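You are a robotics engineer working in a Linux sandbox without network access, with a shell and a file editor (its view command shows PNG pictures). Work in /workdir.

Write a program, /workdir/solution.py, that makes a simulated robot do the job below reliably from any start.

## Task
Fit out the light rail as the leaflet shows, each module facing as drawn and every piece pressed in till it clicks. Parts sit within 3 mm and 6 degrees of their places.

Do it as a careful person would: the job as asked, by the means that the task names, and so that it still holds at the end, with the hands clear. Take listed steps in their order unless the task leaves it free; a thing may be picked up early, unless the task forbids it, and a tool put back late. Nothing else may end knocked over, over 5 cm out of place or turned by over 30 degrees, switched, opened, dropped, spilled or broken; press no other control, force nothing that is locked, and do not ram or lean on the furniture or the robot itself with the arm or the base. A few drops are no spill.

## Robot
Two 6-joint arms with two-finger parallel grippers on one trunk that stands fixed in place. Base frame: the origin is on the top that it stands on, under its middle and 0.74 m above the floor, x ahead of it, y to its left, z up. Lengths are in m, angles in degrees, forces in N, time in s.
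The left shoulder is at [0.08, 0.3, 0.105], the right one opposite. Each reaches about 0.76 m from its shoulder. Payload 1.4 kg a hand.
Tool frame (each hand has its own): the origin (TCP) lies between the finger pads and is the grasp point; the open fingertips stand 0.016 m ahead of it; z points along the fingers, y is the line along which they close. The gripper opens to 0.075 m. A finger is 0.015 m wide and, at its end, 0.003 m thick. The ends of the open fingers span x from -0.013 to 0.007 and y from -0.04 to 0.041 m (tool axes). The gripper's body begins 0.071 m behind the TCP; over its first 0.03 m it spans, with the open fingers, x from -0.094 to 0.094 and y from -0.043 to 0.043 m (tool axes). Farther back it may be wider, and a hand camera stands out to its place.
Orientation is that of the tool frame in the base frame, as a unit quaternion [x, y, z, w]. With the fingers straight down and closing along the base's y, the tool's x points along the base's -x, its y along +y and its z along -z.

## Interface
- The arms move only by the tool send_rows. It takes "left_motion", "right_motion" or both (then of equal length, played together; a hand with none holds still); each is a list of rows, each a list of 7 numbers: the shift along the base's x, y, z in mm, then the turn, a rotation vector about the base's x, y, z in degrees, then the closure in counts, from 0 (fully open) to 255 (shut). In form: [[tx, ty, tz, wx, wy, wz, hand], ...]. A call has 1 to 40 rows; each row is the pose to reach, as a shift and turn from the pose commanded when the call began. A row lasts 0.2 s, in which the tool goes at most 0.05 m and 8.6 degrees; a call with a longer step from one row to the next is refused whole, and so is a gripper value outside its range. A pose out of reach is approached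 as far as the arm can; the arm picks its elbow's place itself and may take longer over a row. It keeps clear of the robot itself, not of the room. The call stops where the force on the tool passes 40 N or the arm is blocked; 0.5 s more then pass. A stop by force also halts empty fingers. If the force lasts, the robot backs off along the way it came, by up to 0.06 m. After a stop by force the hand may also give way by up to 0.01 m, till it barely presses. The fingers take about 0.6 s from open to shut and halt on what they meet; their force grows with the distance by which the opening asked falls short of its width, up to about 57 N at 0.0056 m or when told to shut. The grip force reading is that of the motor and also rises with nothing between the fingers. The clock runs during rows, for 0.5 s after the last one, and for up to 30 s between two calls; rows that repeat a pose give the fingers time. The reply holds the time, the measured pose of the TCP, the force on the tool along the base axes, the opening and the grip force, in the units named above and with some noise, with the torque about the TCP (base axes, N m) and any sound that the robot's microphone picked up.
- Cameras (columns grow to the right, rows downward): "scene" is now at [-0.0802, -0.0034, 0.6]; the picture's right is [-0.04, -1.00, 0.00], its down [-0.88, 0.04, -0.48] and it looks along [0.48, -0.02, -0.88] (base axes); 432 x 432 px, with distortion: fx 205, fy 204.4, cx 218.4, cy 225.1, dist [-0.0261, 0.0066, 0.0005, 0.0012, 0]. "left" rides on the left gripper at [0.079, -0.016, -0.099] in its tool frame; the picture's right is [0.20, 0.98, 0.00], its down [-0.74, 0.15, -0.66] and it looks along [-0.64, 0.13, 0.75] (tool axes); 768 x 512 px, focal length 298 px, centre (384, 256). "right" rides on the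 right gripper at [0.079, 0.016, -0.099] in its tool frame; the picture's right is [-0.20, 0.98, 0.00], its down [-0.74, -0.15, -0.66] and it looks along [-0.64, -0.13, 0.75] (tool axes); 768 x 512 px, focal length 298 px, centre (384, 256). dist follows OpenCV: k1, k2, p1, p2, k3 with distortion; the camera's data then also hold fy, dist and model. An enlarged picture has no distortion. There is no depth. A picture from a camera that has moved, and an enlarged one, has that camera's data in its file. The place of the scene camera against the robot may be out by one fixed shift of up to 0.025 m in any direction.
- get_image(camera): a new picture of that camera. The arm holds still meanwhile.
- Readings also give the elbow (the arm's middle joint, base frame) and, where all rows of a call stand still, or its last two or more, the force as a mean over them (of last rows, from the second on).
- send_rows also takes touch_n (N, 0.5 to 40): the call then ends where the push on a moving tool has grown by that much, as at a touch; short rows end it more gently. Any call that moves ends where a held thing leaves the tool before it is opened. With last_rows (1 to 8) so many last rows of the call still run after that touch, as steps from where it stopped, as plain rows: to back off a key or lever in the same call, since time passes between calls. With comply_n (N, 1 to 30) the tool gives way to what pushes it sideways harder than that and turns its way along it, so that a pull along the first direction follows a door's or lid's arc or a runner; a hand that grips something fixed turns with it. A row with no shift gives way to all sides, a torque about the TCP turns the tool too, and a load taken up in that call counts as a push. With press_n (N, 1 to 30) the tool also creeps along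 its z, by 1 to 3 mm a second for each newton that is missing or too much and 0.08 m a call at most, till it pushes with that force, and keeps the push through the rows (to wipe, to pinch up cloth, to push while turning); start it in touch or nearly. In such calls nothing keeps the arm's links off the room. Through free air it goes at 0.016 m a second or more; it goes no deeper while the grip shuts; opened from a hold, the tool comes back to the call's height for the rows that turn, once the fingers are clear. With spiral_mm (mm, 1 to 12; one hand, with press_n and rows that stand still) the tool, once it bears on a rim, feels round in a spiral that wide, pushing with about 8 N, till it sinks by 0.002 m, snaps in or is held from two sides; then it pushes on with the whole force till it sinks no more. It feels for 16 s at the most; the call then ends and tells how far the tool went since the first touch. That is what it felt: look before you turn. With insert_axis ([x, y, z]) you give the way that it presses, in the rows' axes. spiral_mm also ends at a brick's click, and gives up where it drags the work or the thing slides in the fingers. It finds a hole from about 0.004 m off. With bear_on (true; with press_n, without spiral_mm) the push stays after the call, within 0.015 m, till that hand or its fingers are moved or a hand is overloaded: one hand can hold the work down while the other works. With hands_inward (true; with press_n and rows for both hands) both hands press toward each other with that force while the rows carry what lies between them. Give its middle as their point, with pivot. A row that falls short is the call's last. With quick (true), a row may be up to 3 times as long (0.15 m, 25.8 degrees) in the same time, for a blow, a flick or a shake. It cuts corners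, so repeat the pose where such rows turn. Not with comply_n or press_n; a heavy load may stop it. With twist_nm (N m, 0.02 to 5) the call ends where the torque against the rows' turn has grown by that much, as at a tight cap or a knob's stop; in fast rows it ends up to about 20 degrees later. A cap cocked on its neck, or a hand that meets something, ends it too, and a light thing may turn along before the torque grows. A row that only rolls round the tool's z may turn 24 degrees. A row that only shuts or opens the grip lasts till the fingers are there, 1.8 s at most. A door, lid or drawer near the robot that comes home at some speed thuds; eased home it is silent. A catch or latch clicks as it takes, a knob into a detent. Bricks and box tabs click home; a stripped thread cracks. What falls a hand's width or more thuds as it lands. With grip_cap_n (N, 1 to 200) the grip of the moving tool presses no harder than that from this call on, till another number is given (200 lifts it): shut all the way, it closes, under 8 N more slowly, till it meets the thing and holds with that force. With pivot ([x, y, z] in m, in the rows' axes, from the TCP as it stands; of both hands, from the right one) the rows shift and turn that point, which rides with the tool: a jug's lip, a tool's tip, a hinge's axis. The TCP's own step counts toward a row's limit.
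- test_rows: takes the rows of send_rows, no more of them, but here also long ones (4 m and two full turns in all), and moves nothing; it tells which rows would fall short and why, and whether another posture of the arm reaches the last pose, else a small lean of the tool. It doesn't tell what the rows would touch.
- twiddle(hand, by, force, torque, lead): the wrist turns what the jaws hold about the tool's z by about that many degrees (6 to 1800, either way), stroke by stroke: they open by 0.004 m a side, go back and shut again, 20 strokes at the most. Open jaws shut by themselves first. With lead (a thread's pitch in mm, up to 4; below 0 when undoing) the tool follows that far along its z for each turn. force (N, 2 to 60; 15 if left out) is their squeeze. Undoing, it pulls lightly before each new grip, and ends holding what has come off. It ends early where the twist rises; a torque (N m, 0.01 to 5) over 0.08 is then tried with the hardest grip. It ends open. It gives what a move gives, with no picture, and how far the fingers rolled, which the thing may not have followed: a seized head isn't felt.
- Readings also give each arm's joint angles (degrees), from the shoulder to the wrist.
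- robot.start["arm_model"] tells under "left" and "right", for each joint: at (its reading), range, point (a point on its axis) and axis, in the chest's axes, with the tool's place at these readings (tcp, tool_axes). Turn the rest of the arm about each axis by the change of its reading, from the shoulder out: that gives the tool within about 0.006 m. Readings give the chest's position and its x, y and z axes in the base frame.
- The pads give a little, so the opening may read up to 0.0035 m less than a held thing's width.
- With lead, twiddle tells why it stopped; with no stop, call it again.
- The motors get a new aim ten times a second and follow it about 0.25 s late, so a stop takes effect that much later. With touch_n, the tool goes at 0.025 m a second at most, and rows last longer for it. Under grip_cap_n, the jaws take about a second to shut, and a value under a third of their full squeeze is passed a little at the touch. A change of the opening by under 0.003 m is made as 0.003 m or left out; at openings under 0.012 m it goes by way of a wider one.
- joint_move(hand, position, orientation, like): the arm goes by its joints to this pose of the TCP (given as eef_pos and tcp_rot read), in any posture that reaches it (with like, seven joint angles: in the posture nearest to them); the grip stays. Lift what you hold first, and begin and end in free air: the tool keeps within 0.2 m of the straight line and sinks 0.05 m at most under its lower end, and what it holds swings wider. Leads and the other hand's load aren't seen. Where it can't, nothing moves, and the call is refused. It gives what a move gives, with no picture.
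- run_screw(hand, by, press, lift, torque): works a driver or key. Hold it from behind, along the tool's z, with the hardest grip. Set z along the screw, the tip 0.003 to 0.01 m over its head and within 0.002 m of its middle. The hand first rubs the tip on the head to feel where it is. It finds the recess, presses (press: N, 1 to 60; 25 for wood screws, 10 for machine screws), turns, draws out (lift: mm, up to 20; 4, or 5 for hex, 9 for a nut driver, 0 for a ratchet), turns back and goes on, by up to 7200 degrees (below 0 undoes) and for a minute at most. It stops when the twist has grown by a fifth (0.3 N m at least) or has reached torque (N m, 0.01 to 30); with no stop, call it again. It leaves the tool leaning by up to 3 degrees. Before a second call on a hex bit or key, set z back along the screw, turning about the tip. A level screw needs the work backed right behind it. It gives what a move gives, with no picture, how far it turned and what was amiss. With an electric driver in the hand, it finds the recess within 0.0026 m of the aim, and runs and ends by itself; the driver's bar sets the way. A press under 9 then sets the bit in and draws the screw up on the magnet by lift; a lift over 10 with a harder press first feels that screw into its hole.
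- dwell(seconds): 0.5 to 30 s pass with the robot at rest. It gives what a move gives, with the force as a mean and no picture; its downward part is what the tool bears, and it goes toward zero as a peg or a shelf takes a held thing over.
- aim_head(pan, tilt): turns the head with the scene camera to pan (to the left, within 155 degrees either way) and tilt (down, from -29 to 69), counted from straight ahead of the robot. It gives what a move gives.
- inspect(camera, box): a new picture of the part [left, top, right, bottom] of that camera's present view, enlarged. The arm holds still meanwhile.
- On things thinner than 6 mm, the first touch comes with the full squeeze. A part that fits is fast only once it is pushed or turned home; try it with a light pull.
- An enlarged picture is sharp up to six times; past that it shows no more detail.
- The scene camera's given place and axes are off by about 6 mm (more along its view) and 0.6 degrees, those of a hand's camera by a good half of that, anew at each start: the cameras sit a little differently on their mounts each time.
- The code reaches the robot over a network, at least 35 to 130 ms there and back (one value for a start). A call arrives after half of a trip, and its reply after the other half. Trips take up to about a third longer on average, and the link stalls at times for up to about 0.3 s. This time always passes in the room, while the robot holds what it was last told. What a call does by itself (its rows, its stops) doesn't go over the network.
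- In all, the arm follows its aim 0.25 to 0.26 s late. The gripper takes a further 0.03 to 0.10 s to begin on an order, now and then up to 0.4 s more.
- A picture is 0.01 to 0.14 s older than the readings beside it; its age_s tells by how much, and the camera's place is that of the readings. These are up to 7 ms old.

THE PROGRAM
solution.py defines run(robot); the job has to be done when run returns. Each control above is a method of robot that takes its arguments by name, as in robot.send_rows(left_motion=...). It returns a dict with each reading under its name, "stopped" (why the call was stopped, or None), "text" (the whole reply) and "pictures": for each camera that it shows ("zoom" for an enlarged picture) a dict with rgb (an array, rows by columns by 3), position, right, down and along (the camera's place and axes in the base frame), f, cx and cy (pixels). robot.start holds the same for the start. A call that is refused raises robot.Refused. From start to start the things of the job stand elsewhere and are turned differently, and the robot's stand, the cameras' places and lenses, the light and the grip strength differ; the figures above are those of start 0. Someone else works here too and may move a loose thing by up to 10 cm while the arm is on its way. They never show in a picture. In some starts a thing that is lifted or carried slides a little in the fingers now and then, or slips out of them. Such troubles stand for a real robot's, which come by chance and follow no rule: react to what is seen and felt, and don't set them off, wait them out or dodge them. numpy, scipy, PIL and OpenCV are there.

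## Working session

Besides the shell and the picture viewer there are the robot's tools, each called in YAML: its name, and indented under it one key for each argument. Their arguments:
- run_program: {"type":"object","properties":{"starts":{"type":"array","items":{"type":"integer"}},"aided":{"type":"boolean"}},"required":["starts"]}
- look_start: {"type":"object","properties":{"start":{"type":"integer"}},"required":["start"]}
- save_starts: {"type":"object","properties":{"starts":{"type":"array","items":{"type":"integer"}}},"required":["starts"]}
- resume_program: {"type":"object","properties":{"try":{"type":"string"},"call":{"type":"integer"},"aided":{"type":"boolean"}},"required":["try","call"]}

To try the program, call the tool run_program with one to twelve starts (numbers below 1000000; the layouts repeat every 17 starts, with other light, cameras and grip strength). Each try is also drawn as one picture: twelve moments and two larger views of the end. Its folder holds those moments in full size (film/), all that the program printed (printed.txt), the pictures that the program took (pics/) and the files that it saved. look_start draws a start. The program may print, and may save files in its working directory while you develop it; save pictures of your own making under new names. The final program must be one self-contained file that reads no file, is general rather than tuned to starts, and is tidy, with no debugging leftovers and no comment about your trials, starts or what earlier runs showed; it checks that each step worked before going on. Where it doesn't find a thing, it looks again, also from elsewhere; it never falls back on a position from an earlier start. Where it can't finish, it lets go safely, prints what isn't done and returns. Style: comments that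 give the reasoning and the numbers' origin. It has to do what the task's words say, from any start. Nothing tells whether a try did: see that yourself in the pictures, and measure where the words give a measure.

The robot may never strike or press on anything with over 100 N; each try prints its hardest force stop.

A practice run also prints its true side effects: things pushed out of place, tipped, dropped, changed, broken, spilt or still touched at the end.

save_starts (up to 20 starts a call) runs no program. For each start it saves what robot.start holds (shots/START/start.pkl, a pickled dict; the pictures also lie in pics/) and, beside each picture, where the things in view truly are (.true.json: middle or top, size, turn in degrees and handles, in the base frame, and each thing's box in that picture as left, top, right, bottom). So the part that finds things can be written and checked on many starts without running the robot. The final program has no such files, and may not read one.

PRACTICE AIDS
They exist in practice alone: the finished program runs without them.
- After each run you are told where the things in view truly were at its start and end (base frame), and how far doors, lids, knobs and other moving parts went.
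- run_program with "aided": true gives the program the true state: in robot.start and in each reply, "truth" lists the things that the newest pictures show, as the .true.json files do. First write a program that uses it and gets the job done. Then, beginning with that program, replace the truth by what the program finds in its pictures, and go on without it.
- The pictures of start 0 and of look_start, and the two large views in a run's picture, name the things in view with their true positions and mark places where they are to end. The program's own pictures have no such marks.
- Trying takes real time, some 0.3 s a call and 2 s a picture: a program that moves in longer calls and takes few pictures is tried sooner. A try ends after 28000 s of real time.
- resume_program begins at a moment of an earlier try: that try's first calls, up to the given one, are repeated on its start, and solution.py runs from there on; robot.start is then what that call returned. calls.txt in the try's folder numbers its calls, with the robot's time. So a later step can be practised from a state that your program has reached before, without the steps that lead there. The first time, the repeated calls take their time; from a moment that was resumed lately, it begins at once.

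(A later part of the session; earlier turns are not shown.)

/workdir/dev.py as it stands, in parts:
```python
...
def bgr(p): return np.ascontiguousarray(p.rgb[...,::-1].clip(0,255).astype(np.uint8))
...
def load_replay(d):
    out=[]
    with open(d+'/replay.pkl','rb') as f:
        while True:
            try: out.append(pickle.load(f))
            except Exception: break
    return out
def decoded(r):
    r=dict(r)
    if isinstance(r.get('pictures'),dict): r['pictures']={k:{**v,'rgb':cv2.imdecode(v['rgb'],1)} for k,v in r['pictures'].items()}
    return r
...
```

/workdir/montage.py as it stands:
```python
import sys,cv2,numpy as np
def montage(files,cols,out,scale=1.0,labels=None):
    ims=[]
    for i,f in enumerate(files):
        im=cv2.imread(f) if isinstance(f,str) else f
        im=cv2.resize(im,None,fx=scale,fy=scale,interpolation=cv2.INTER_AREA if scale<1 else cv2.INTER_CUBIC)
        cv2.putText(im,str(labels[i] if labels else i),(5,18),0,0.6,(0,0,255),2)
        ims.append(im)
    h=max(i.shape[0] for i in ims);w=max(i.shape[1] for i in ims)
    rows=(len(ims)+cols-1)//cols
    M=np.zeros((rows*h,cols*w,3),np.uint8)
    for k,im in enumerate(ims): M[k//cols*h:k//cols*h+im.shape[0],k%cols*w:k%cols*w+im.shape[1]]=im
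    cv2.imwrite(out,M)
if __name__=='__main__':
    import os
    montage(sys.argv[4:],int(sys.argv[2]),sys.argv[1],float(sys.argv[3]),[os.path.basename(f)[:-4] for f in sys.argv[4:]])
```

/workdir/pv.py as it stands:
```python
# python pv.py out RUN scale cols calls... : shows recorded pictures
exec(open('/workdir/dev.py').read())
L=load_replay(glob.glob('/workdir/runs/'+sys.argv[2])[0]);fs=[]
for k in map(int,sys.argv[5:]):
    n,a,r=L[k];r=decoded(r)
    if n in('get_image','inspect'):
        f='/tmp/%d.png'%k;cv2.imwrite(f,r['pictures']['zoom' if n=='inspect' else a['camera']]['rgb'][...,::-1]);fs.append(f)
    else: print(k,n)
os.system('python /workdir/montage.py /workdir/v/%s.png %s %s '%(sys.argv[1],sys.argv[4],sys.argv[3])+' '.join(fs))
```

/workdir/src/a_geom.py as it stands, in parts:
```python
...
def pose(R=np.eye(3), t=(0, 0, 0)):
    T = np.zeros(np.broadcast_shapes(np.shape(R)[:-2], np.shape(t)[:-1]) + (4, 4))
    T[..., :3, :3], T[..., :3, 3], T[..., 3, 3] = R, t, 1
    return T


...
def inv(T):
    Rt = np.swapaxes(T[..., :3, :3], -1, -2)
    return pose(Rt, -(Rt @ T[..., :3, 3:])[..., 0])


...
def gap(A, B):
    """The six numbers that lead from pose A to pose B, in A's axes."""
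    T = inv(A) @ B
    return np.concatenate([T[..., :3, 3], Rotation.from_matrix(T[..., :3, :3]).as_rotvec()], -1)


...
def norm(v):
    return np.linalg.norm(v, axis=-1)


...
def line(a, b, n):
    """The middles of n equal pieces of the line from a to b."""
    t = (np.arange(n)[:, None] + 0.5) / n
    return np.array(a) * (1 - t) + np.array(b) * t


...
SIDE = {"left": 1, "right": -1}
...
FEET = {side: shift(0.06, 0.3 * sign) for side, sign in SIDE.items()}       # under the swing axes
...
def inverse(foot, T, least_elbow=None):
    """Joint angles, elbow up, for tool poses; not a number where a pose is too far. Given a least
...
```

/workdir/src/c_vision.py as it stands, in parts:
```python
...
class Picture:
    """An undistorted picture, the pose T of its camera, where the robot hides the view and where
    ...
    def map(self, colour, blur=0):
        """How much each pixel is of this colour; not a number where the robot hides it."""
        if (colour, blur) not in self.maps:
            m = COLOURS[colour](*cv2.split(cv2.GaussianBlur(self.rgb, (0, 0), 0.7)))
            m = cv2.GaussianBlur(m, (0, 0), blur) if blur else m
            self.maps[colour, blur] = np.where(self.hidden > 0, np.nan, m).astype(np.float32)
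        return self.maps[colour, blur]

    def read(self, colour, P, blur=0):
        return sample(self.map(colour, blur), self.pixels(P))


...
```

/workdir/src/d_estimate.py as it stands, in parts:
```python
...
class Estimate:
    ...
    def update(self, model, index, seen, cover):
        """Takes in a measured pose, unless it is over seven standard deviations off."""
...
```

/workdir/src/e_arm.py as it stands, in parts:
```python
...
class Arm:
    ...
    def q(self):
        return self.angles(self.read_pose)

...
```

```bash
cd /workdir; export OMP_NUM_THREADS=1; cut -c1-200 runs/032_start52/log.txt | head -90; grep -n -A22 "PLAN red" runs/032_start54/log.txt | cut -c1-200 | head -70
```

```text
sight rail True 0.74 370 moved [-1.00 1.62 -0.42 | -0.74 0.06 -0.17] sig [4.00 3.00 4.00 | 1.00 0.70 0.70]
sight leaflet True 0.8 74 moved [-6.56 -2.70 0.39 | -0.81 0.16 0.36] sig [4.45 4.80 2.83 | 0.39 0.40 0.42]
sight yellow module False 1.0 136 moved [-0.58 -0.22 -2.78 | 0.20 -2.46 0.40] sig [3.00 3.00 3.00 | 3.00 3.00 3.00]
sight yellow module False 1.0 136 moved [-0.58 -0.22 -2.78 | 0.20 -2.46 0.40] sig [3.00 3.00 3.00 | 3.00 3.00 3.00]
  unseen yellow module 34
fingers 1.0 [1.12 2.31 4.63 | -0.03 0.28 0.16]
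calibrate left leaflet [ 50.  -8.  68.  80.   0. 105.] [False]
fingers 0.96 [1.28 -2.14 -2.93 | 0.56 -0.08 -0.20]
sight rail True 0.72 290 moved [2.23 3.17 -1.14 | 0.65 0.05 0.39] sig [5.70 7.66 7.18 | 1.09 1.26 0.95]
sight rail False 0.72 290 moved [2.24 3.21 -1.16 | 0.65 0.05 0.39] sig [10.53 13.00 12.74 | 1.68 2.37 1.71]
arrow {0: np.float32(0.8121345)}
== survey call 84 clock 150 real 79
push left [ 0  1  2  7  8  9 10 11 12 13 14 19 20 21 22 23 24 25 31 32 33 34 35] [ 21.22 -10.93 -19.57  10.66 -11.94 -14.4   17.01  21.22  23.56  19.3    6.47  22.1   21.34  21.51  21.34  22.1   24.14
pushed [1.23 15.64 0.00 | 0.00 0.00 -9.00] [4.03 19.65 0.00 | 0.00 0.00 -8.27]
PLAN feed module left False 6.6 tilt 45 45 elbow [ 30. 148.]
  @call 97
feed module: seen from close by, that grasp is out of reach
PLAN feed module left False 10.3 tilt 50 42 elbow [ 26. 143.]
take [3.04 0.63 2.71]
take [-1.4   0.18 -8.47]
sight feed module False 0.7 46 moved [0.84 7.07 2.02 | -0.43 -0.26 0.41] sig [1.97 1.42 1.51 | 0.43 0.41 0.66]
sight feed module True 0.74 48 moved [0.60 7.22 2.15 | -0.97 0.08 -0.58] sig [8.71 8.60 1.51 | 0.43 0.41 11.33]
sight feed module False 0.74 49 moved [0.77 7.07 2.16 | -1.06 -0.01 0.09] sig [15.11 11.66 15.14 | 1.75 1.59 11.44]
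take [ 5.23  4.84 -7.44]
take [ 1.71  5.16 -6.33]
sight feed module False 0.99 71 moved [0.12 -11.88 -3.14 | 0.72 -0.11 2.14] sig [2.06 1.54 1.57 | 0.45 0.42 1.32]
take [-9.12 -7.93  0.43]
take [ 1.52 -3.8   3.43]
  @call 113
feed module: the fingers don't get round it
  @call 115
feed module: no grasp leads to its seat
PLAN feed module left False 15.0 tilt 50 -32 elbow [ 30. 120.]
  @call 121
feed module: the feed module lies the other way round
PLAN feed module left False 14.4 tilt 50 42 elbow [ 22. 142.]
take [1.53 0.83 7.27]
sight feed module True 0.67 47 moved [-0.04 -0.55 0.75 | 0.77 -0.20 0.68] sig [2.13 1.44 1.71 | 0.42 0.44 0.58]
sight feed module False 0.67 47 moved [0.09 -0.65 0.76 | 0.72 -0.28 1.27] sig [8.75 8.61 1.71 | 0.42 0.44 11.33]
sight feed module False 0.63 44 moved [0.12 -0.56 0.74 | 0.90 -0.35 1.47] sig [15.14 11.69 15.16 | 1.75 1.60 11.43]
take [-2.8  -0.05 -3.74]
take [0.65 1.19 3.76]
sight feed module False 0.44 30 moved [0.41 3.21 1.45 | -1.41 -0.09 0.22] sig [1.87 1.30 1.40 | 0.40 0.41 0.58]
sight feed module False 0.58 40 moved [0.31 -0.60 -0.16 | 0.62 -0.29 1.31] sig [8.69 8.58 1.40 | 0.40 0.41 11.33]
sight feed module True 0.61 42 moved [0.31 -0.45 -0.20 | 1.06 -0.43 1.33] sig [15.10 11.67 15.12 | 1.74 1.59 11.43]
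take [-1.55  0.07 -2.79]
sight feed module True 0.67 46 moved [0.71 -2.48 -0.58 | -0.75 0.46 -0.84] sig [2.14 1.60 1.69 | 0.65 0.54 2.29]
sight feed module False 0.66 45 moved [0.80 -2.67 -0.67 | -0.55 0.70 -1.86] sig [8.75 8.63 1.69 | 0.65 0.54 11.54]
sight feed module False 0.68 46 moved [0.68 -2.70 -0.74 | -0.38 0.95 -3.46] sig [15.04 11.78 15.20 | 1.79 1.66 11.65]
take [-3.99 -0.6  -9.11]
take [-1.04  2.49 -7.38]
  @call 137
feed module: the fingers don't get round it
PLAN feed module left False 15.6 tilt 50 42 elbow [ 24. 142.]
take [ 3.05 -0.93 10.25]
take [-0.15 -1.9   1.17]
sight feed module False 0.1 7 moved [-2.13 -2.70 0.26 | -0.06 0.19 -0.11] sig [2.20 1.51 1.79 | 0.43 0.43 0.59]
sight feed module True 0.63 44 moved [-1.94 -8.77 5.16 | -0.30 -0.22 3.28] sig [8.76 8.62 1.79 | 0.43 0.43 11.33]
sight feed module True 0.76 48 moved [-0.94 3.50 8.28 | -1.14 0.22 1.66] sig [15.14 11.72 15.17 | 1.74 1.60 11.44]
take [ 3.48  5.01 -6.87]
sight feed module False 0.04 3 moved [1.83 -1.06 -0.51 | 0.05 -0.38 0.46] sig [2.14 1.84 1.69 | 0.69 0.49 1.79]
sight feed module True 0.78 52 moved [-0.13 7.20 -5.10 | 0.54 0.75 -6.20] sig [8.75 8.68 1.69 | 0.69 0.49 11.45]
take [ 2.48  6.05 -7.55]
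take [-5.03 -6.77 -7.89]
sight feed module False 0.9 65 moved [0.04 -6.67 -2.22 | -1.20 0.34 2.20] sig [2.12 1.73 1.64 | 0.54 0.43 0.91]
take [-4.86 -5.85  7.26]
  @call 155
feed module: the fingers don't get round it
  @call 157
feed module: no grasp leads to its seat
PLAN feed module left False 19.5 tilt 50 -32 elbow [ 31. 120.]
  @call 162
feed module: the feed module lies the other way round
  @call 162
feed module: no grasp leads to its seat
PLAN feed module left False 21.5 tilt 50 -32 elbow [ 32. 120.]
  @call 167
feed module: the feed module lies the other way round
  @call 167
feed module: no grasp leads to its seat
PLAN feed module left False 23.3 tilt 50 -32 elbow [ 31. 120.]
  @call 172
feed module: the feed module lies the other way round
  @call 172
feed module: no grasp leads to its seat
PLAN feed module left False 25.0 tilt 50 -32 elbow [ 31. 120.]
  @call 177
feed module: the feed module lies the other way round
  @call 177
feed module: no grasp leads to its seat
48:PLAN red module left False 6.3 tilt 40 40 elbow [ 34. 108.]
49-sight red module False 0.16 19 moved [-0.78 10.32 -14.97 | 1.04 0.84 -0.02] sig [4.94 5.57 5.20 | 0.73 0.70 1.72]
50-sight red module False 0.12 15 moved [-3.40 16.81 -13.93 | 0.95 0.00 15.81] sig [9.82 10.15 5.20 | 0.73 0.70 11.44]
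51-sight red module False 0.0 0 moved [-0.09 -0.20 0.00 | -0.02 0.01 0.00] sig [2.33 3.04 2.79 | 0.68 0.63 0.62]
52-sight red module False 0.0 0 moved [1.06 -1.99 0.37 | -0.03 -0.05 0.55] sig [8.80 9.01 2.79 | 0.68 0.63 11.33]
53-sight red module False 0.0 0 moved [-0.45 -2.44 1.63 | -0.20 -0.15 0.04] sig [12.65 15.16 14.70 | 1.76 1.74 11.44]
54-  unseen red module 132
55-  @call 132
56-red module: the red module isn't where it was
57:PLAN red module left False 7.9 tilt 40 40 elbow [ 34. 108.]
58-sight red module False 0.0 0 moved [0.15 0.91 -0.17 | 0.03 0.02 -0.01] sig [6.14 7.81 3.51 | 0.73 0.69 2.06]
59-sight red module False 0.0 0 moved [2.39 0.68 0.62 | -0.03 -0.08 -1.07] sig [10.47 11.53 3.51 | 0.73 0.69 11.50]
60-sight red module False 1.0 67 moved [8.70 -0.38 2.40 | -0.27 -0.84 -0.29] sig [2.12 2.83 2.61 | 0.62 0.55 0.59]
61-take [-5.01 -9.02 -9.93]
62-take [0.6  0.97 1.4 ]
63-sight red module False 0.08 4 moved [-1.87 -8.39 2.51 | -0.15 -0.09 -0.54] sig [1.97 2.62 2.36 | 0.58 0.51 0.57]
64-sight red module False 0.22 13 moved [15.61 -3.24 -1.80 | -0.46 -0.21 21.01] sig [8.71 8.88 2.36 | 0.58 0.51 11.33]
65-take [ -7.16  -4.7  -10.93]
66-sight red module False 0.06 4 moved [1.43 5.88 -1.76 | -1.01 0.06 0.02] sig [1.95 2.33 2.01 | 0.82 0.65 0.77]
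67-sight red module False 0.11 7 moved [-9.65 4.27 -3.32 | 0.54 0.36 -2.72] sig [8.70 8.80 2.01 | 0.82 0.65 11.34]
68-take [ 3.34  4.22 10.59]
69-take [-0.42  0.01  5.46]
70-take [-3.09 -1.91 -5.18]
71-  @call 152
72-red module: the fingers don't get round it
73-PLAN purple module left False 2.1 tilt 5 5 elbow [119. 121.]
74-sight purple module False 0.01 2 moved [-0.22 -2.78 0.48 | 0.10 0.01 0.10] sig [1.60 1.53 1.29 | 0.67 0.58 0.58]
75-sight purple module False 0.98 126 moved [3.01 -15.42 -9.95 | -1.39 -0.56 0.49] sig [8.63 8.62 1.29 | 0.67 0.58 11.33]
76-take [ 0.44 -0.58  0.08]
77-grip 0.0389 56.3
78-HELD False 2.0 [130.  70.  13.] 5
79-put -0.9637900998366866 [0.84 0.39 -0.96 | 0.00 0.00 0.00]
--
90:PLAN red module left False 5.2 tilt 50 42 elbow [ 46. 127.]
91-take [-0.05 -0.53  2.14]
92-take [ 0.02 -1.02  1.07]
93-grip 0.0389 56.3
94-HELD False 3.8 [310. 550.  13.] 50
95-put -0.36983503369064297 [-0.35 1.28 -0.37 | 0.00 0.00 0.00]
96:PLAN red module left True 0.9 tilt 0 0 elbow [104.  92.]
97-take [-0.35  0.45  0.58]
98-grip 0.0389 56.0
99-hold [-1.36 0.03 -0.70 | 0.03 -0.10 0.14]
100-HELD True 0.6 [407.14 280.89  20.  ] 0
101-sight rail False 0.81 171 moved [3.09 -3.36 1.17 | -1.38 -0.46 -0.78] sig [10.20 9.62 8.41 | 1.74 1.80 1.98]
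102-sight rail True 0.76 184 moved [0.10 -0.25 0.05 | -0.79 0.00 0.02] sig [1.46 1.39 1.31 | 0.55 0.46 0.41]
103-sight rail False 0.77 185 moved [0.07 -0.22 -0.05 | -1.18 0.04 0.03] sig [8.87 8.43 7.99 | 1.67 1.68 1.65]
104-miss [-0.40 1.38 36.41 | -0.03 -0.07 -0.16]
105-miss [1.44 2.25 10.83 | 0.01 0.07 -0.21]
106-miss [0.99 1.08 10.64 | -0.06 0.11 -0.15]
107-miss [-0.44 -0.13 10.90 | 0.01 0.08 -0.37]
108-miss [-0.37 -0.02 6.06 | 0.04 0.33 -0.31]
109-press False [1.3, 0.7, 9.2] [-0.40 -0.26 4.23 | -0.01 0.23 -0.32]
110-press False [0.9, -0.4, 13.8] [-0.56 -0.58 3.14 | -0.11 0.27 -0.31]
111-['heard: snap']
112-press True [2.8, -0.1, 16.9] [-0.85 -1.00 -1.35 | -0.50 -0.07 -0.17]
113-== red module True call 239 clock 356 real 216
114-PLAN white module left False 2.8 tilt 10 10 elbow [ 82. 122.]
115-take [-0.33  1.12  1.09]
116-grip 0.0389 55.2
117-HELD False 2.8 [250. 490.  13.] 10
118-put 0.7626983463885837 [-1.28 0.23 0.76 | 0.00 0.00 0.00]
```

```bash
cd /workdir; export OMP_NUM_THREADS=1; cat > cmd.py <<'EOF'
# python cmd.py RUN side a b : true commands against readings
exec(open('/workdir/dev.py').read())
np.set_printoptions(precision=2,suppress=True,linewidth=200)
L=load_replay(glob.glob('/workdir/runs/'+sys.argv[1])[0]);side=sys.argv[2];a,b=map(int,sys.argv[3:5])
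rp=lambda r:pose(Rotation.from_quat(r[side+'_tcp_rot']).as_matrix(),r[side+'_eef_pos'])
C=rp(L[0][2])
for k,(n,ar,r) in enumerate(L[:b+1]):
    if n=='send_rows' and side+'_motion' in ar and 'text' in r:
        rows=np.array(ar[side+'_motion']);P=pose(Rotation.from_rotvec(rows[:,3:6],degrees=True).as_matrix()@C[:3,:3],C[:3,3]+rows[:,:3]/1000);C=P[-1]
        if k>=a:
            qc=inverse(FEET[side],P,0);q=inverse(FEET[side],rp(r),0)
            print(k,len(rows),'q',q.round(1),'read-cmd',q-qc[-1],'last step',(qc[-1]-qc[max(len(qc)-3,0)])[1:4],'dxyz',((rp(r)-C)[:3,3]*1000).round(1),'F',r[side+'_ft_force'],[l[:60] for l in r['text'].split('\n') if 'short' in l or 'reach' in l or 'stop' in l])
EOF
python cmd.py 032_start52 left 85 157; python pv.py far52 032_start52 0.55 3 97 100 102 104 108 113
```

```text
85 2 q [50.7 -8.7 69.1 79.8 -0.7 -1.3] read-cmd [-0.66 -0.36  0.7  -0.22  0.69  0.39] last step [0. 0. 0.] dxyz [ 0.5 -1.8 -1.6] F [-0.2, -1.5, -1.5] []
88 15 q [ -2.7  20.8 104.2  80.9  14.9  57.4] read-cmd [-0.03 -0.54 -0.49  0.06 -0.34 -0.12] last step [1.77 1.97 0.3 ] dxyz [ 2.8 -1.2  2.9] F [0.0, 0.2, 0.7] []
89 23 q [  2.5   4.5 123.9  72.4  20.2  43.4] read-cmd [-0.55  0.52 -0.68  0.44 -0.8   0.5 ] last step [-0.81  0.87 -0.36] dxyz [ 2.2 -4.   0.5] F [2.8, -2.6, 1.2] []
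90 8 q [ -2.7  21.1 104.3  80.7  15.2  57.6] read-cmd [ 0.09 -0.43  0.55 -0.34  0.44 -0.03] last step [ 2.66 -3.53  1.54] dxyz [-1.1  1.7 -0.2] F [-2.1, 1.7, -0.7] []
92 15 q [51.  -9.1 69.4 80.6 -0.6 -1.4] read-cmd [-0.11  0.15  0.71 -0.33  0.36  0.31] last step [-1.5  -1.6   0.07] dxyz [ 0.6  1.2 -3.7] F [2.2, 0.2, 2.2] []
95 2 q [51.2 -9.2 69.4 80.6 -0.9 -1.7] read-cmd [ 0.03 -0.04  0.69 -0.31  0.09 -0.  ] last step [0. 0. 0.] dxyz [ 0.   0.7 -2.8] F [0.1, 0.3, 1.1] []
96 20 q [ 9.7 61.4 30.8 48.9 21.6 23.2] read-cmd [ 0.17  0.1  -1.25  0.89 -0.41 -0.05] last step [ 2.86 -1.63 -1.41] dxyz [0.2 0.7 4.8] F [-6.7, -0.9, -0.6] []
98 3 q [ 7.4 61.3 34.3 40.8 24.9 22.4] read-cmd [ 0.14 -1.09  0.58 -0.13 -0.07  0.41] last step [ 0.73  1.62 -4.16] dxyz [-0.5  1.1  8. ] F [-5.4, -0.4, -1.0] []
100 5 q [ 7.8 65.5 31.4 39.6 25.  21.9] read-cmd [-0.32 -1.17  1.36  0.28 -0.21  0.27] last step [ 1.72 -1.54 -0.19] dxyz [-2.5 -4.7  2.9] F [-4.3, -1.3, 0.0] []
102 5 q [ 8.8 73.  21.6 41.  24.4 21.4] read-cmd [-0.28  0.49 -2.26  1.63  0.16  0.13] last step [ 2.33 -2.87  0.38] dxyz [ 0.7 -2.7  6. ] F [-5.3, -0.2, 0.1] []
104 5 q [ 8.7 70.9 27.5 38.2 24.8 21.8] read-cmd [-0.28  0.89  0.07 -0.04 -0.26 -0.38] last step [-0.64  0.5  -0.39] dxyz [ -0.5  -3.8 -10.3] F [-0.1, -0.3, -0.7] []
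106 5 q [ 8.8 71.3 26.  39.4 24.5 21.8] read-cmd [-0.26  1.37 -0.87  0.71 -0.34 -0.23] last step [-0.64  0.49 -0.39] dxyz [ -0.8  -3.9 -11.1] F [-1.1, -0.8, -0.7] []
108 5 q [ 8.6 64.9 38.7 32.2 24.4 21.2] read-cmd [-0.07 -0.03  0.26 -0.39 -0.42 -0.4 ] last step [ 0.62  0.58 -0.43] dxyz [ 0.9 -1.5 -0.8] F [0.1, 0.7, 0.2] []
110 5 q [ 8.4 62.8 42.1 30.6 23.5 20.6] read-cmd [-0.16  0.14 -0.26 -0.03 -0.36 -0.28] last step [ 0.6   0.62 -0.45] dxyz [ 1.4 -2.4  0.1] F [2.6, 0.5, -0.4] []
112 5 q [ 8.4 72.4 22.3 41.4 24.6 22. ] read-cmd [-0.38  0.26  1.19 -0.69 -0.6  -0.34] last step [-0.6   0.42 -0.35] dxyz [ 0.4 -5.8 -9.6] F [0.0, 0.4, -1.1] []
114 2 q [ 8.4 72.1 22.3 41.6 24.9 22. ] read-cmd [-0.1  -0.36  1.48 -0.73  0.03  0.03] last step [ 0.18 -0.11  0.12] dxyz [-0.8 -1.1 -4.2] F [1.1, -0.4, -0.6] []
115 6 q [ 8.3 70.2 15.3 50.5 24.9 21.9] read-cmd [-0.09  1.92 -1.19  0.28 -0.21 -0.03] last step [-0.84 -0.92  1.75] dxyz [  1.2  -1.4 -13.8] F [0.2, 0.9, 0.1] []
116 21 q [48.9 -8.1 67.1 81.4 -0.4 -1.5] read-cmd [-0.23  0.5  -0.47 -0.34  0.33  0.29] last step [-2.88  2.07  1.16] dxyz [2.6 2.4 0.8] F [1.2, 0.7, 2.1] []
120 20 q [ 8.  59.2 36.8 40.  24.1 21. ] read-cmd [ 0.21 -0.89  0.72  0.39 -0.45 -0.11] last step [ 2.8  -1.35 -1.8 ] dxyz [-3.   0.7  3.4] F [-4.9, 0.1, 0.2] []
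122 3 q [ 7.4 61.8 31.7 42.  25.3 22.2] read-cmd [ 0.21 -1.58  1.95 -1.38 -0.36 -0.43] last step [ 2.35 -3.14  1.46] dxyz [0.  1.6 6.9] F [-0.4, -0.7, 0.4] []
124 6 q [ 7.8 66.3 27.5 41.3 25.1 21.9] read-cmd [-0.32 -0.39 -1.15  1.05  0.32  0.36] last step [ 1.22 -0.63 -0.39] dxyz [ 0.5 -2.9  9.7] F [-0.5, -0.3, 0.7] []
126 6 q [ 8.6 70.4 26.  38.8 25.2 21.4] read-cmd [-0.42 -1.21  1.13 -0.48  0.7   0.28] last step [ 1.45 -0.96 -0.25] dxyz [ 0.6 -3.   7.4] F [-4.9, -1.2, 0.4] []
128 5 q [ 8.7 70.  28.5 38.1 25.1 21.8] read-cmd [-0.29  0.39  0.51  0.05 -0.24 -0.19] last step [-0.65  0.52 -0.4 ] dxyz [-1.2 -4.1 -8. ] F [3.1, 0.7, 1.0] []
130 5 q [ 8.7 70.  27.3 38.1 25.1 21.8] read-cmd [-0.27 -0.18  0.92 -0.52 -0.11 -0.15] last step [-0.65  0.52 -0.4 ] dxyz [ 0.1 -3.3 -3.1] F [-1.7, -0.6, 0.0] []
132 5 q [ 8.7 70.  28.4 37.7 24.9 21.6] read-cmd [-0.19  0.53  0.15  0.19 -0.25 -0.06] last step [-0.67  0.56 -0.42] dxyz [-1.  -3.  -7.4] F [2.6, 0.0, -1.1] []
134 5 q [ 8.6 71.7 26.1 39.6 25.6 22.3] read-cmd [-0.1  -2.35  4.96 -2.75 -0.49 -0.39] last step [ 0.55  0.71 -0.5 ] dxyz [-0.6 -2.4 -1.1] F [0.2, -0.3, 0.5] []
136 5 q [ 8.7 73.5 22.3 41.1 26.  22.6] read-cmd [-0.08 -1.52  3.54 -2.24 -0.32 -0.3 ] last step [ 0.22  1.4  -0.84] dxyz [ 0.7 -1.5 -1.8] F [-1.9, 0.0, -0.5] []
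138 2 q [ 8.6 75.9 15.  45.1 25.9 22.6] read-cmd [ 0.02  0.72 -2.46  1.25 -0.03  0.15] last step [ 0.11 -0.72  0.3 ] dxyz [0.9 0.2 5.4] F [-2.6, 0.3, 0.6] []
139 6 q [ 8.4 69.8 17.3 49.5 26.  22.6] read-cmd [ 0.02 -0.07  3.53 -2.13 -0.03  0.04] last step [-1.28  0.    1.28] dxyz [ -0.4   0.  -17.4] F [1.5, 0.6, -0.4] []
140 4 q [ 7.4 63.7 30.4 43.4 25.8 22.6] read-cmd [ 0.19  0.69  1.26 -0.29  0.44  0.05] last step [-2.7   4.91 -2.6 ] dxyz [ -3.5   2.8 -14.7] F [3.9, 0.7, -0.3] []
142 5 q [ 7.7 66.  28.2 40.9 25.3 21.8] read-cmd [-0.29 -1.43  1.23 -0.25  0.57  0.28] last step [ 0.86 -0.15 -1.13] dxyz [-1.  -2.   8.3] F [-2.0, -0.6, 0.3] []
144 6 q [ 8.6 72.6 20.9 41.7 24.9 21.5] read-cmd [-0.33 -0.02 -1.68  1.22  0.47  0.38] last step [ 1.63 -1.31 -0.05] dxyz [ 0.9 -2.6  8.9] F [-2.9, -0.7, 0.8] []
146 5 q [ 8.6 71.9 23.6 40.9 24.6 21.6] read-cmd [-0.34  0.55 -0.55  0.59 -0.3  -0.33] last step [-0.68  0.58 -0.43] dxyz [-0.1 -4.6 -3.9] F [0.5, -0.5, 0.0] []
148 5 q [ 8.9 70.5 26.7 38.2 24.4 21.4] read-cmd [-0.16  0.2   0.38 -0.64 -0.38 -0.37] last step [-0.66  0.54 -0.41] dxyz [ 1.4 -2.4 -3.5] F [4.9, 0.8, -1.7] []
150 5 q [ 8.4 69.7 29.  38.5 26.  23. ] read-cmd [-0.01  1.88 -0.87  0.65 -0.55 -0.33] last step [-0.66  0.55 -0.41] dxyz [ -1.6  -1.6 -16.6] F [1.7, -0.4, -1.8] []
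152 6 q [ 8.5 61.6 45.6 27.9 21.5 18.3] read-cmd [-0.41 -0.25  0.85 -0.33 -0.26 -0.3 ] last step [ 0.63  0.55 -0.42] dxyz [-0.4 -5.2 -2.4] F [5.8, 0.4, 0.3] []
154 5 q [ 8.8 62.9 40.8 30.7 21.9 18.5] read-cmd [-0.36 -0.87 -0.23  0.54 -0.4  -0.33] last step [ 0.61  0.6  -0.44] dxyz [ 1.3 -4.7  9.5] F [-2.3, -0.2, 0.1] []
156 2 q [ 8.7 63.1 39.8 31.5 21.9 18.6] read-cmd [-0.14  0.14 -0.51  0.65 -0.01  0.13] last step [-0.4  -0.34  0.34] dxyz [-0.2 -1.8  0.4] F [0.6, -0.5, 0.5] []
157 6 q [ 8.6 67.8 18.8 46.8 21.8 18.5] read-cmd [-0.08 -0.25 -0.39 -0.67 -0.22 -0.12] last step [ 1.74 -6.26  4.51] dxyz [ 3.5 -0.9  6.7] F [2.3, -0.3, 0.5] []
100 send_rows
102 send_rows
104 send_rows
108 send_rows
```

View /workdir/v/far52.png

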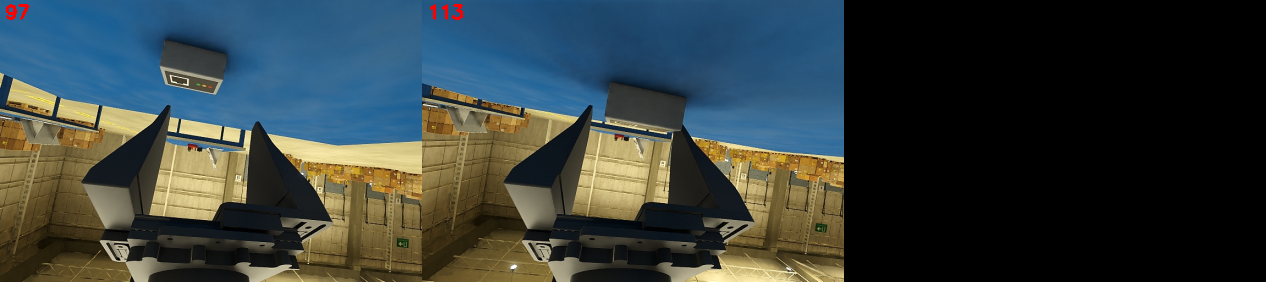

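```bash
cd /workdir; export OMP_NUM_THREADS=1; ls runs/032_start54/ck_* runs/032_start54/fail*; L=2 S=0.75 C=2 python rp.py runs/032_start54 127 far54 130,132,138,142 2>&1 | cut -c1-180 | head -30
```

```text
runs/032_start54/ck_127.pkl
runs/032_start54/ck_239.pkl
runs/032_start54/ck_283.pkl
runs/032_start54/ck_316.pkl
runs/032_start54/ck_348.pkl
runs/032_start54/ck_405.pkl
runs/032_start54/ck_480.pkl
runs/032_start54/ck_64.pkl
runs/032_start54/ck_99.pkl
runs/032_start54/fail_132_red.jpg
way 1 1 6.3
PLAN red module left False 6.3 tilt 40 40 elbow [ 34. 108.]
sight red module False 0.16 19 moved [-0.78 10.32 -14.97 | 1.04 0.84 -0.02] sig [4.94 5.57 5.20 | 0.73 0.70 1.72]
sight red module False 0.12 15 moved [-3.40 16.81 -13.93 | 0.95 0.00 15.81] sig [9.82 10.15 5.20 | 0.73 0.70 11.44]
sight red module True 0.92 119 moved [-19.43 11.33 -37.05 | 3.11 4.91 -0.34] sig [13.26 15.79 15.25 | 1.78 1.77 11.55]
ways [np.int64(109), np.int64(60), np.int64(60), np.int64(10)]
learn [-19.65 -2.28 -18.24 | 1.16 -2.46 -0.93] [np.float64(-0.09), np.float64(-1.98), np.float64(-1.07), np.float64(0.12), np.float64(0.35), np.float64(-0.22)]
sight red module False 0.0 0 moved [-0.09 -0.20 0.00 | -0.02 0.01 0.00] sig [2.33 3.04 2.79 | 0.68 0.63 0.62]
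sight red module False 0.0 0 moved [1.06 -1.99 0.37 | -0.03 -0.05 0.55] sig [8.80 9.01 2.79 | 0.68 0.63 11.33]
sight red module False 0.0 0 moved [-0.45 -2.44 1.63 | -0.20 -0.15 0.04] sig [12.65 15.16 14.70 | 1.76 1.74 11.44]
  unseen red module 132
matches []
matches []
  @call 132
red module: the red module isn't where it was
match red module [(0.41, -17), (0.41, 163), (0.65, 163), (0.3, 73), (0.3, -107), (0.1, -17), (0.1, 163), (0.2, -17), (0.05, -148), (0.05, 32)]
matches [(np.float64(0.65), 'red', [0.53, 0.71])]
sight red module True 0.99 108 moved [-1.23 0.65 1.92 | -0.06 0.11 -0.09] sig [3.00 3.00 3.00 | 3.00 3.00 3.00]
matches []
way 1 1 7.9
PLAN red module left False 7.9 tilt 40 40 elbow [ 34. 108.]
sight red module False 0.0 0 moved [0.15 0.91 -0.17 | 0.03 0.02 -0.01] sig [6.14 7.81 3.51 | 0.73 0.69 2.06]
sight red module False 0.0 0 moved [2.39 0.68 0.62 | -0.03 -0.08 -1.07] sig [10.47 11.53 3.51 | 0.73 0.69 11.50]
sight red module True 0.88 89 moved [14.46 -17.08 47.14 | -3.15 -5.30 0.30] sig [13.91 16.87 14.85 | 1.78 1.76 11.60]
ways [np.int64(81), np.int64(37), np.int64(37), np.int64(7)]
learn [-7.20 -4.27 -1.89 | 0.86 -1.04 -0.76] [np.float64(-0.0), np.float64(2.84), np.float64(-6.56), np.float64(2.25), np.float64(-0.17), np.float64(0.15)]
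sight red module True 0.91 110 moved [-1.05 1.34 -4.42 | -0.27 0.24 -0.55] sig [2.43 2.94 2.61 | 0.87 0.63 0.76]
learn [6.35 1.94 4.97 | -0.68 0.97 0.76] [np.float64(0.02), np.float64(1.47), np.float64(-1.58), np.float64(1.4), np.float64(0.07), np.float64(-0.25)]
sight red module False 1.0 67 moved [8.70 -0.38 2.40 | -0.27 -0.84 -0.29] sig [2.12 2.83 2.61 | 0.62 0.55 0.59]
sight red module True 0.99 66 moved [8.81 -0.39 2.39 | -0.19 -0.91 -0.31] sig [8.75 8.94 2.61 | 0.62 0.55 11.33]
```

```bash
cd /workdir; export OMP_NUM_THREADS=1; cat > camchk.py <<'EOF'
exec(open('/workdir/dev.py').read())
np.set_printoptions(precision=2,suppress=True,linewidth=200)
for d in sys.argv[1:]:
    L=load_replay(d);R=dict(L[0][2]);out=[]
    rp=lambda r,side:pose(Rotation.from_quat(r[side+'_tcp_rot']).as_matrix(),r[side+'_eef_pos'])
    cam=lambda v:pose(Rotation.from_matrix(np.c_[v['right'],v['down'],v['along']]).as_matrix(),v['position'])
    M={s:inv(rp(R,s))@cam(R['pictures'][s]) for s in SIDE}
    for k,(n,a,r) in enumerate(L):
        R.update(r)
        if n=='get_image' and a['camera'] in SIDE:
            s=a['camera'];g=gap(rp(R,s)@M[s],cam(r['pictures'][s]));out.append((k,round(norm(g[:3])*1000,1),round(np.degrees(norm(g[3:])),1)))
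    print(d[-11:],'median',np.median([o[1] for o in out]),'p90',np.percentile([o[1] for o in out],90),[(o[0],float(o[1]),float(o[2])) for o in out if o[1]>1.0][:14])
EOF
python camchk.py runs/032_start5[245] runs/032_start61 runs/030_start54; python cmd.py 032_start54 left 128 150 | cut -c1-170
```

```text
032_start52 median 0.55 p90 1.1 [(55, 1.1, 0.1), (70, 1.1, 0.2), (75, 1.2, 0.1), (77, 1.4, 0.1), (149, 2.8, 0.5), (172, 1.1, 0.1)]
032_start54 median 1.05 p90 1.9 [(46, 1.4, 0.2), (47, 1.4, 0.2), (50, 1.3, 0.2), (56, 1.1, 0.1), (80, 1.2, 0.1), (102, 1.1, 0.1), (104, 1.2, 0.2), (106, 1.5, 0.2), (108, 1.2, 0.2), (111, 1.3, 0.2), (130, 2.4, 0.2), (132, 2.9, 0.4), (138, 3.5, 0.7), (140, 1.6, 0.3)]
032_start55 median 0.9 p90 1.8 [(45, 1.6, 0.2), (60, 1.2, 0.1), (73, 1.7, 0.2), (75, 2.1, 0.2), (78, 1.8, 0.1), (80, 1.8, 0.2), (83, 1.4, 0.2), (105, 1.6, 0.2), (107, 1.7, 0.1), (110, 1.8, 0.1), (112, 1.6, 0.2), (115, 2.2, 0.2), (126, 1.2, 0.0), (128, 1.1, 0.2)]
032_start61 median 1.0 p90 1.5 [(44, 2.1, 0.2), (45, 2.1, 0.2), (47, 1.1, 0.2), (54, 1.4, 0.2), (59, 2.6, 0.2), (69, 1.3, 0.1), (75, 1.9, 0.2), (85, 1.7, 0.1), (100, 1.1, 0.1), (103, 1.2, 0.1), (106, 1.7, 0.2), (112, 1.5, 0.2), (124, 1.3, 0.1), (126, 1.2, 0.1)]
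030_start54 median 1.2 p90 2.3200000000000003 [(40, 1.6, 0.2), (41, 1.6, 0.2), (44, 1.3, 0.1), (59, 1.1, 0.1), (101, 1.4, 0.1), (103, 1.1, 0.2), (105, 1.2, 0.1), (110, 1.2, 0.2), (130, 2.1, 0.4), (132, 1.4, 0.1), (141, 1.1, 0.6), (147, 1.1, 0.1), (149, 1.5, 0.1), (163, 1.1, 0.2)]
128 2 q [ 4.4 26.1 79.9 66.9  7.4 41.6] read-cmd [-0.21  1.02 -0.14  0.19  0.04 -0.01] last step [0. 0. 0.] dxyz [-0.4 -1.3 -5.9] F [1.9, 0.5, 0.4] []
129 14 q [35.6 65.7 21.1 64.3 21.8 33.2] read-cmd [-0.19  3.07 -5.21  3.48 -0.45  0.3 ] last step [ 2.05 -2.79 -0.37] dxyz [ 1.  -3.5 -5.9] F [2.1, 1.0, 0.4] []
131 8 q [36.1 60.7 36.2 55.6 21.3 32.5] read-cmd [-0.37 -1.88 -0.27 -0.11  0.64  0.19] last step [ 0.08  1.55 -0.91] dxyz [ 4.5  0.8 20.3] F [-6.8, -5.2, 1.7] []
133 16 q [51.6 -6.5 70.1 84.  -2.6  1.2] read-cmd [-0.47  0.25 -0.03 -0.82  0.9   0.53] last step [-3.06  1.67  1.4 ] dxyz [2.6 3.2 0.2] F [0.6, 0.5, 0.7] []
137 16 q [35.6 63.2 28.5 62.3 21.1 33. ] read-cmd [ 0.15 -0.87 -1.35  0.63 -0.38 -0.45] last step [ 2.87 -1.86 -0.95] dxyz [ 1.7  2.1 14.8] F [2.9, 3.4, 1.1] []
139 5 q [35.5 69.6 15.4 63.  21.9 33.2] read-cmd [ 0.22  0.19 -2.33  0.75 -0.44 -0.27] last step [ 1.91 -3.64  0.22] dxyz [ 1.5  2.6 10.1] F [0.9, 1.1, 0.7] []
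141 6 q [36.2 68.4 26.4 55.9 21.3 32. ] read-cmd [-0.25  0.05 -1.13  0.98  0.33  0.21] last step [ 0.04  1.7  -1.4 ] dxyz [ 1.  -1.5  4.9] F [-5.2, -3.3, -1.2] []
143 5 q [36.7 70.8 19.6 57.6 21.1 31.4] read-cmd [-0.31  1.04 -1.86  0.64 -0.17 -0.47] last step [-0.69  0.6  -0.44] dxyz [ 3.3 -1.8 -0.8] F [1.1, 0.0, 0.2] []
145 5 q [36.7 66.6 27.8 52.7 21.  31.6] read-cmd [-0.3  -2.41  4.71 -3.77 -0.2  -0.41] last step [-0.66  0.53 -0.4 ] dxyz [ 4.8 -0.8  2.6] F [-3.5, -2.4, -1.8] []
147 5 q [36.6 69.  21.8 55.6 21.4 32.1] read-cmd [-0.2  -1.67  1.71 -1.47 -0.24 -0.33] last step [ 0.65  0.53 -0.41] dxyz [ 3.9 -0.3  9.4] F [-0.2, -0.6, -0.3] []
149 5 q [36.6 70.8 18.8 59.4 21.5 32.2] read-cmd [-0.11  0.46 -1.32  1.   -0.24 -0.21] last step [-0.78  0.78 -0.53] dxyz [ 0.5 -1.8  1.3] F [-2.9, -2.6, 0.1] []
```

View /workdir/v/far54.png

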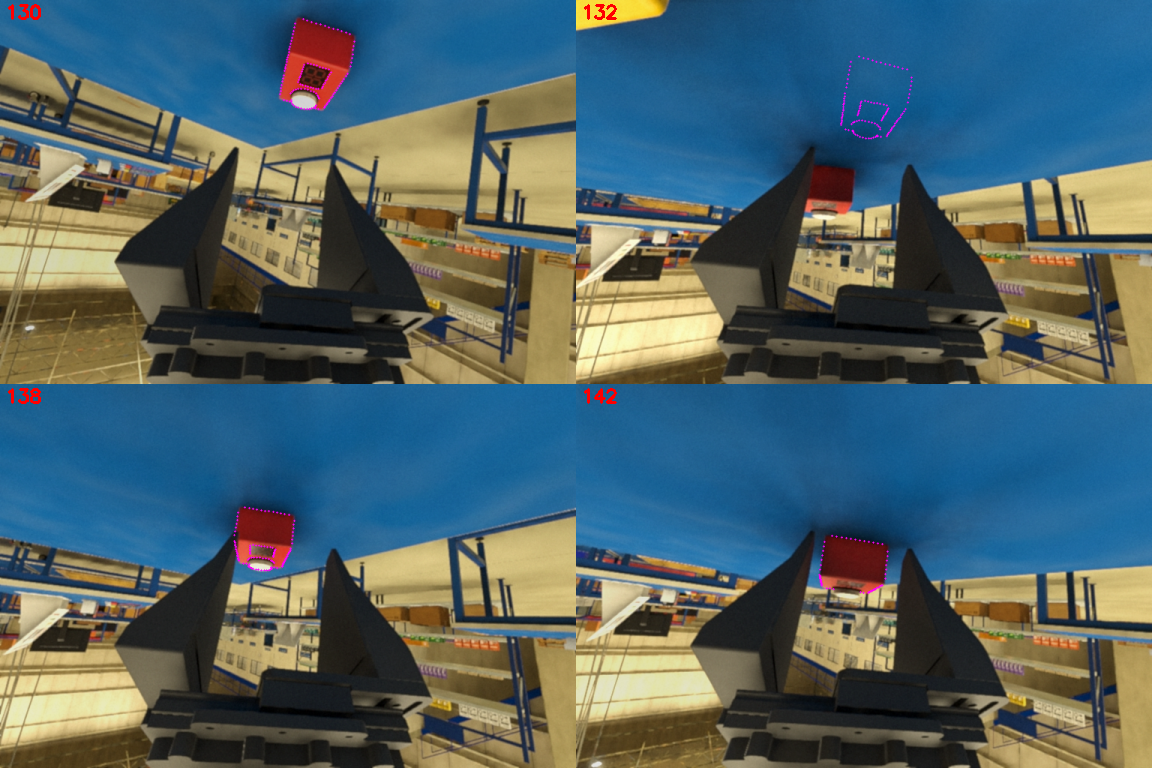

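```bash
cd /workdir; export OMP_NUM_THREADS=1; cat > raw.py <<'EOF'
exec(open('/workdir/dev.py').read())
np.set_printoptions(precision=2,suppress=True,linewidth=200)
L=load_replay(sys.argv[1]);s=sys.argv[2]
for k in map(int,sys.argv[3:]):
    n,a,r=L[k]
    if s+'_eef_pos' in r:
        T=pose(Rotation.from_quat(r[s+'_tcp_rot']).as_matrix(),r[s+'_eef_pos']);j=np.array(r[s+'_joint angles'])
        print(k,n,r['clock'],j,inverse(FEET[s],T,0),r[s+'_eef_pos'],r[s+'_elbow'],r[s+'_ft_force'],r[s+'_wrist_torque'])
    else: print(k,n,r.get('text','')[:200],{c:(v['position'],v.get('age_s')) for c,v in r['pictures'].items()})
EOF
python raw.py runs/032_start54 left 126 128 129 130 131 132 137 138 139 141; python raw.py runs/030_start54 left 129 130 131 132 140 141 148 149
```

```text
126 send_rows 184.4 [-4.6 27.2  0.  90.2 55.3 97.3 41.5] [ 4.58 27.27 90.13 55.34  7.27 41.55] [0.4435, 0.3228, 0.0353] [0.2001, 0.3109, 0.34] [0.1, -0.4, -0.6] [-0.01, -0.02, 0.02]
128 send_rows 187.8 [-4.4 26.1  0.  80.  66.8 97.4 41.6] [ 4.41 26.13 79.9  66.88  7.36 41.62] [0.4451, 0.322, 0.0872] [0.1962, 0.31, 0.3418] [1.9, 0.5, 0.4] [-0.02, -0.01, 0.0]
129 send_rows 191.3 [-35.6  66.    0.   20.5  64.7 111.8  33.2] [35.61 65.68 21.12 64.31 21.77 33.18] [0.5121, 0.6722, 0.0617] [0.2719, 0.4521, 0.2121] [2.1, 1.0, 0.4] [-0.07, 0.02, -0.03]
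130 get_image taken {'left': (array([0.5 , 0.55, 0.09]), 0.023)}
131 send_rows 194.0 [-36.1  60.4   0.   36.8  55.2 111.3  32.5] [36.09 60.69 36.19 55.6  21.32 32.47] [0.504, 0.6712, 0.0367] [0.2623, 0.4468, 0.2351] [-6.8, -5.2, 1.7] [0.0, -0.08, -0.09]
132 get_image taken {'left': (array([0.49, 0.55, 0.07]), 0.039)}
137 send_rows 205.2 [-35.7  63.4   0.   28.2  62.4 111.   33. ] [35.62 63.23 28.52 62.26 21.05 33.01] [0.5044, 0.6644, 0.0465] [0.268, 0.449, 0.223] [2.9, 3.4, 1.1] [-0.08, 0.05, 0.0]
138 get_image taken {'left': (array([0.49, 0.54, 0.08]), 0.049)}
139 send_rows 207.2 [-35.4  69.1   0.   16.6  62.4 111.9  33.3] [35.45 69.6  15.44 62.98 21.92 33.25] [0.5264, 0.6808, 0.0572] [0.2769, 0.455, 0.199] [0.9, 1.1, 0.7] [-0.02, -0.02, -0.01]
141 send_rows 209.3 [-36.2  68.3   0.   26.5  55.8 111.4  32. ] [36.24 68.37 26.41 55.89 21.31 31.99] [0.5197, 0.6849, 0.0164] [0.2739, 0.4569, 0.2028] [-5.2, -3.3, -1.2] [0.01, -0.01, -0.02]
129 send_rows 197.1 [-35.7  61.5   0.   26.9  60.3 111.4  32.4] [35.66 61.39 27.09 60.2  21.37 32.41] [0.5142, 0.6735, 0.0757] [0.2649, 0.447, 0.2309] [1.1, -0.1, 0.4] [0.01, -0.01, -0.01]
130 get_image taken {'left': (array([0.5 , 0.55, 0.11]), 0.049)}
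131 send_rows 199.1 [-35.9  63.1   0.   31.4  55.9 111.5  32.7] [35.92 63.17 31.24 55.98 21.46 32.72] [0.5148, 0.6772, 0.0404] [0.267, 0.4499, 0.224] [1.8, 1.7, 0.7] [-0.03, 0.03, 0.0]
132 get_image taken {'left': (array([0.5 , 0.55, 0.07]), 0.036)}
140 send_rows 214.0 [-35.4  63.5   0.   23.   63.5 111.5  33. ] [35.36 63.91 22.09 64.06 21.46 33.02] [0.5139, 0.6693, 0.0738] [0.2691, 0.448, 0.223] [0.7, 1.1, 1.3] [-0.07, 0.05, -0.06]
141 get_image taken {'left': (array([0.5 , 0.55, 0.11]), 0.025)}
148 send_rows 226.6 [-35.7  61.6   0.   34.6  54.7 111.3  32.3] [35.72 61.57 34.53 54.7  21.4  32.24] [0.5127, 0.6733, 0.0389] [0.2649, 0.447, 0.2311] [-4.2, -3.3, -0.7] [0.01, -0.04, -0.03]
149 get_image taken {'left': (array([0.49, 0.55, 0.07]), 0.047)}
```

```bash
cd /workdir; export OMP_NUM_THREADS=1; cat > bg.py <<'EOF'
exec(open('/workdir/dev.py').read())
L=load_replay(sys.argv[1]);ks=list(map(int,sys.argv[2:]))
P=[Picture(decoded(L[k][2])['pictures'][L[k][1]['camera']]) for k in ks];ims=[]
for k,p in zip(ks,P):
    K=np.array([[p.f,0,p.centre[0]],[0,p.f,p.centre[1]],[0,0,1]]);H=K@P[0].T[:3,:3].T@p.T[:3,:3]@np.linalg.inv(K)
    im=cv2.warpPerspective(bgr(p),H,(768,512))[:400]
    for y in range(100,400,50): cv2.line(im,(0,y),(767,y),(0,255,0),1)
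    cv2.imwrite('/tmp/%d.png'%k,im);ims.append('/tmp/%d.png'%k)
os.system('python /workdir/montage.py /workdir/v/bg1.png 2 0.9 '+' '.join(ims))
EOF
python bg.py runs/032_start54 130 132 138 140
```

```text
(no output)
```

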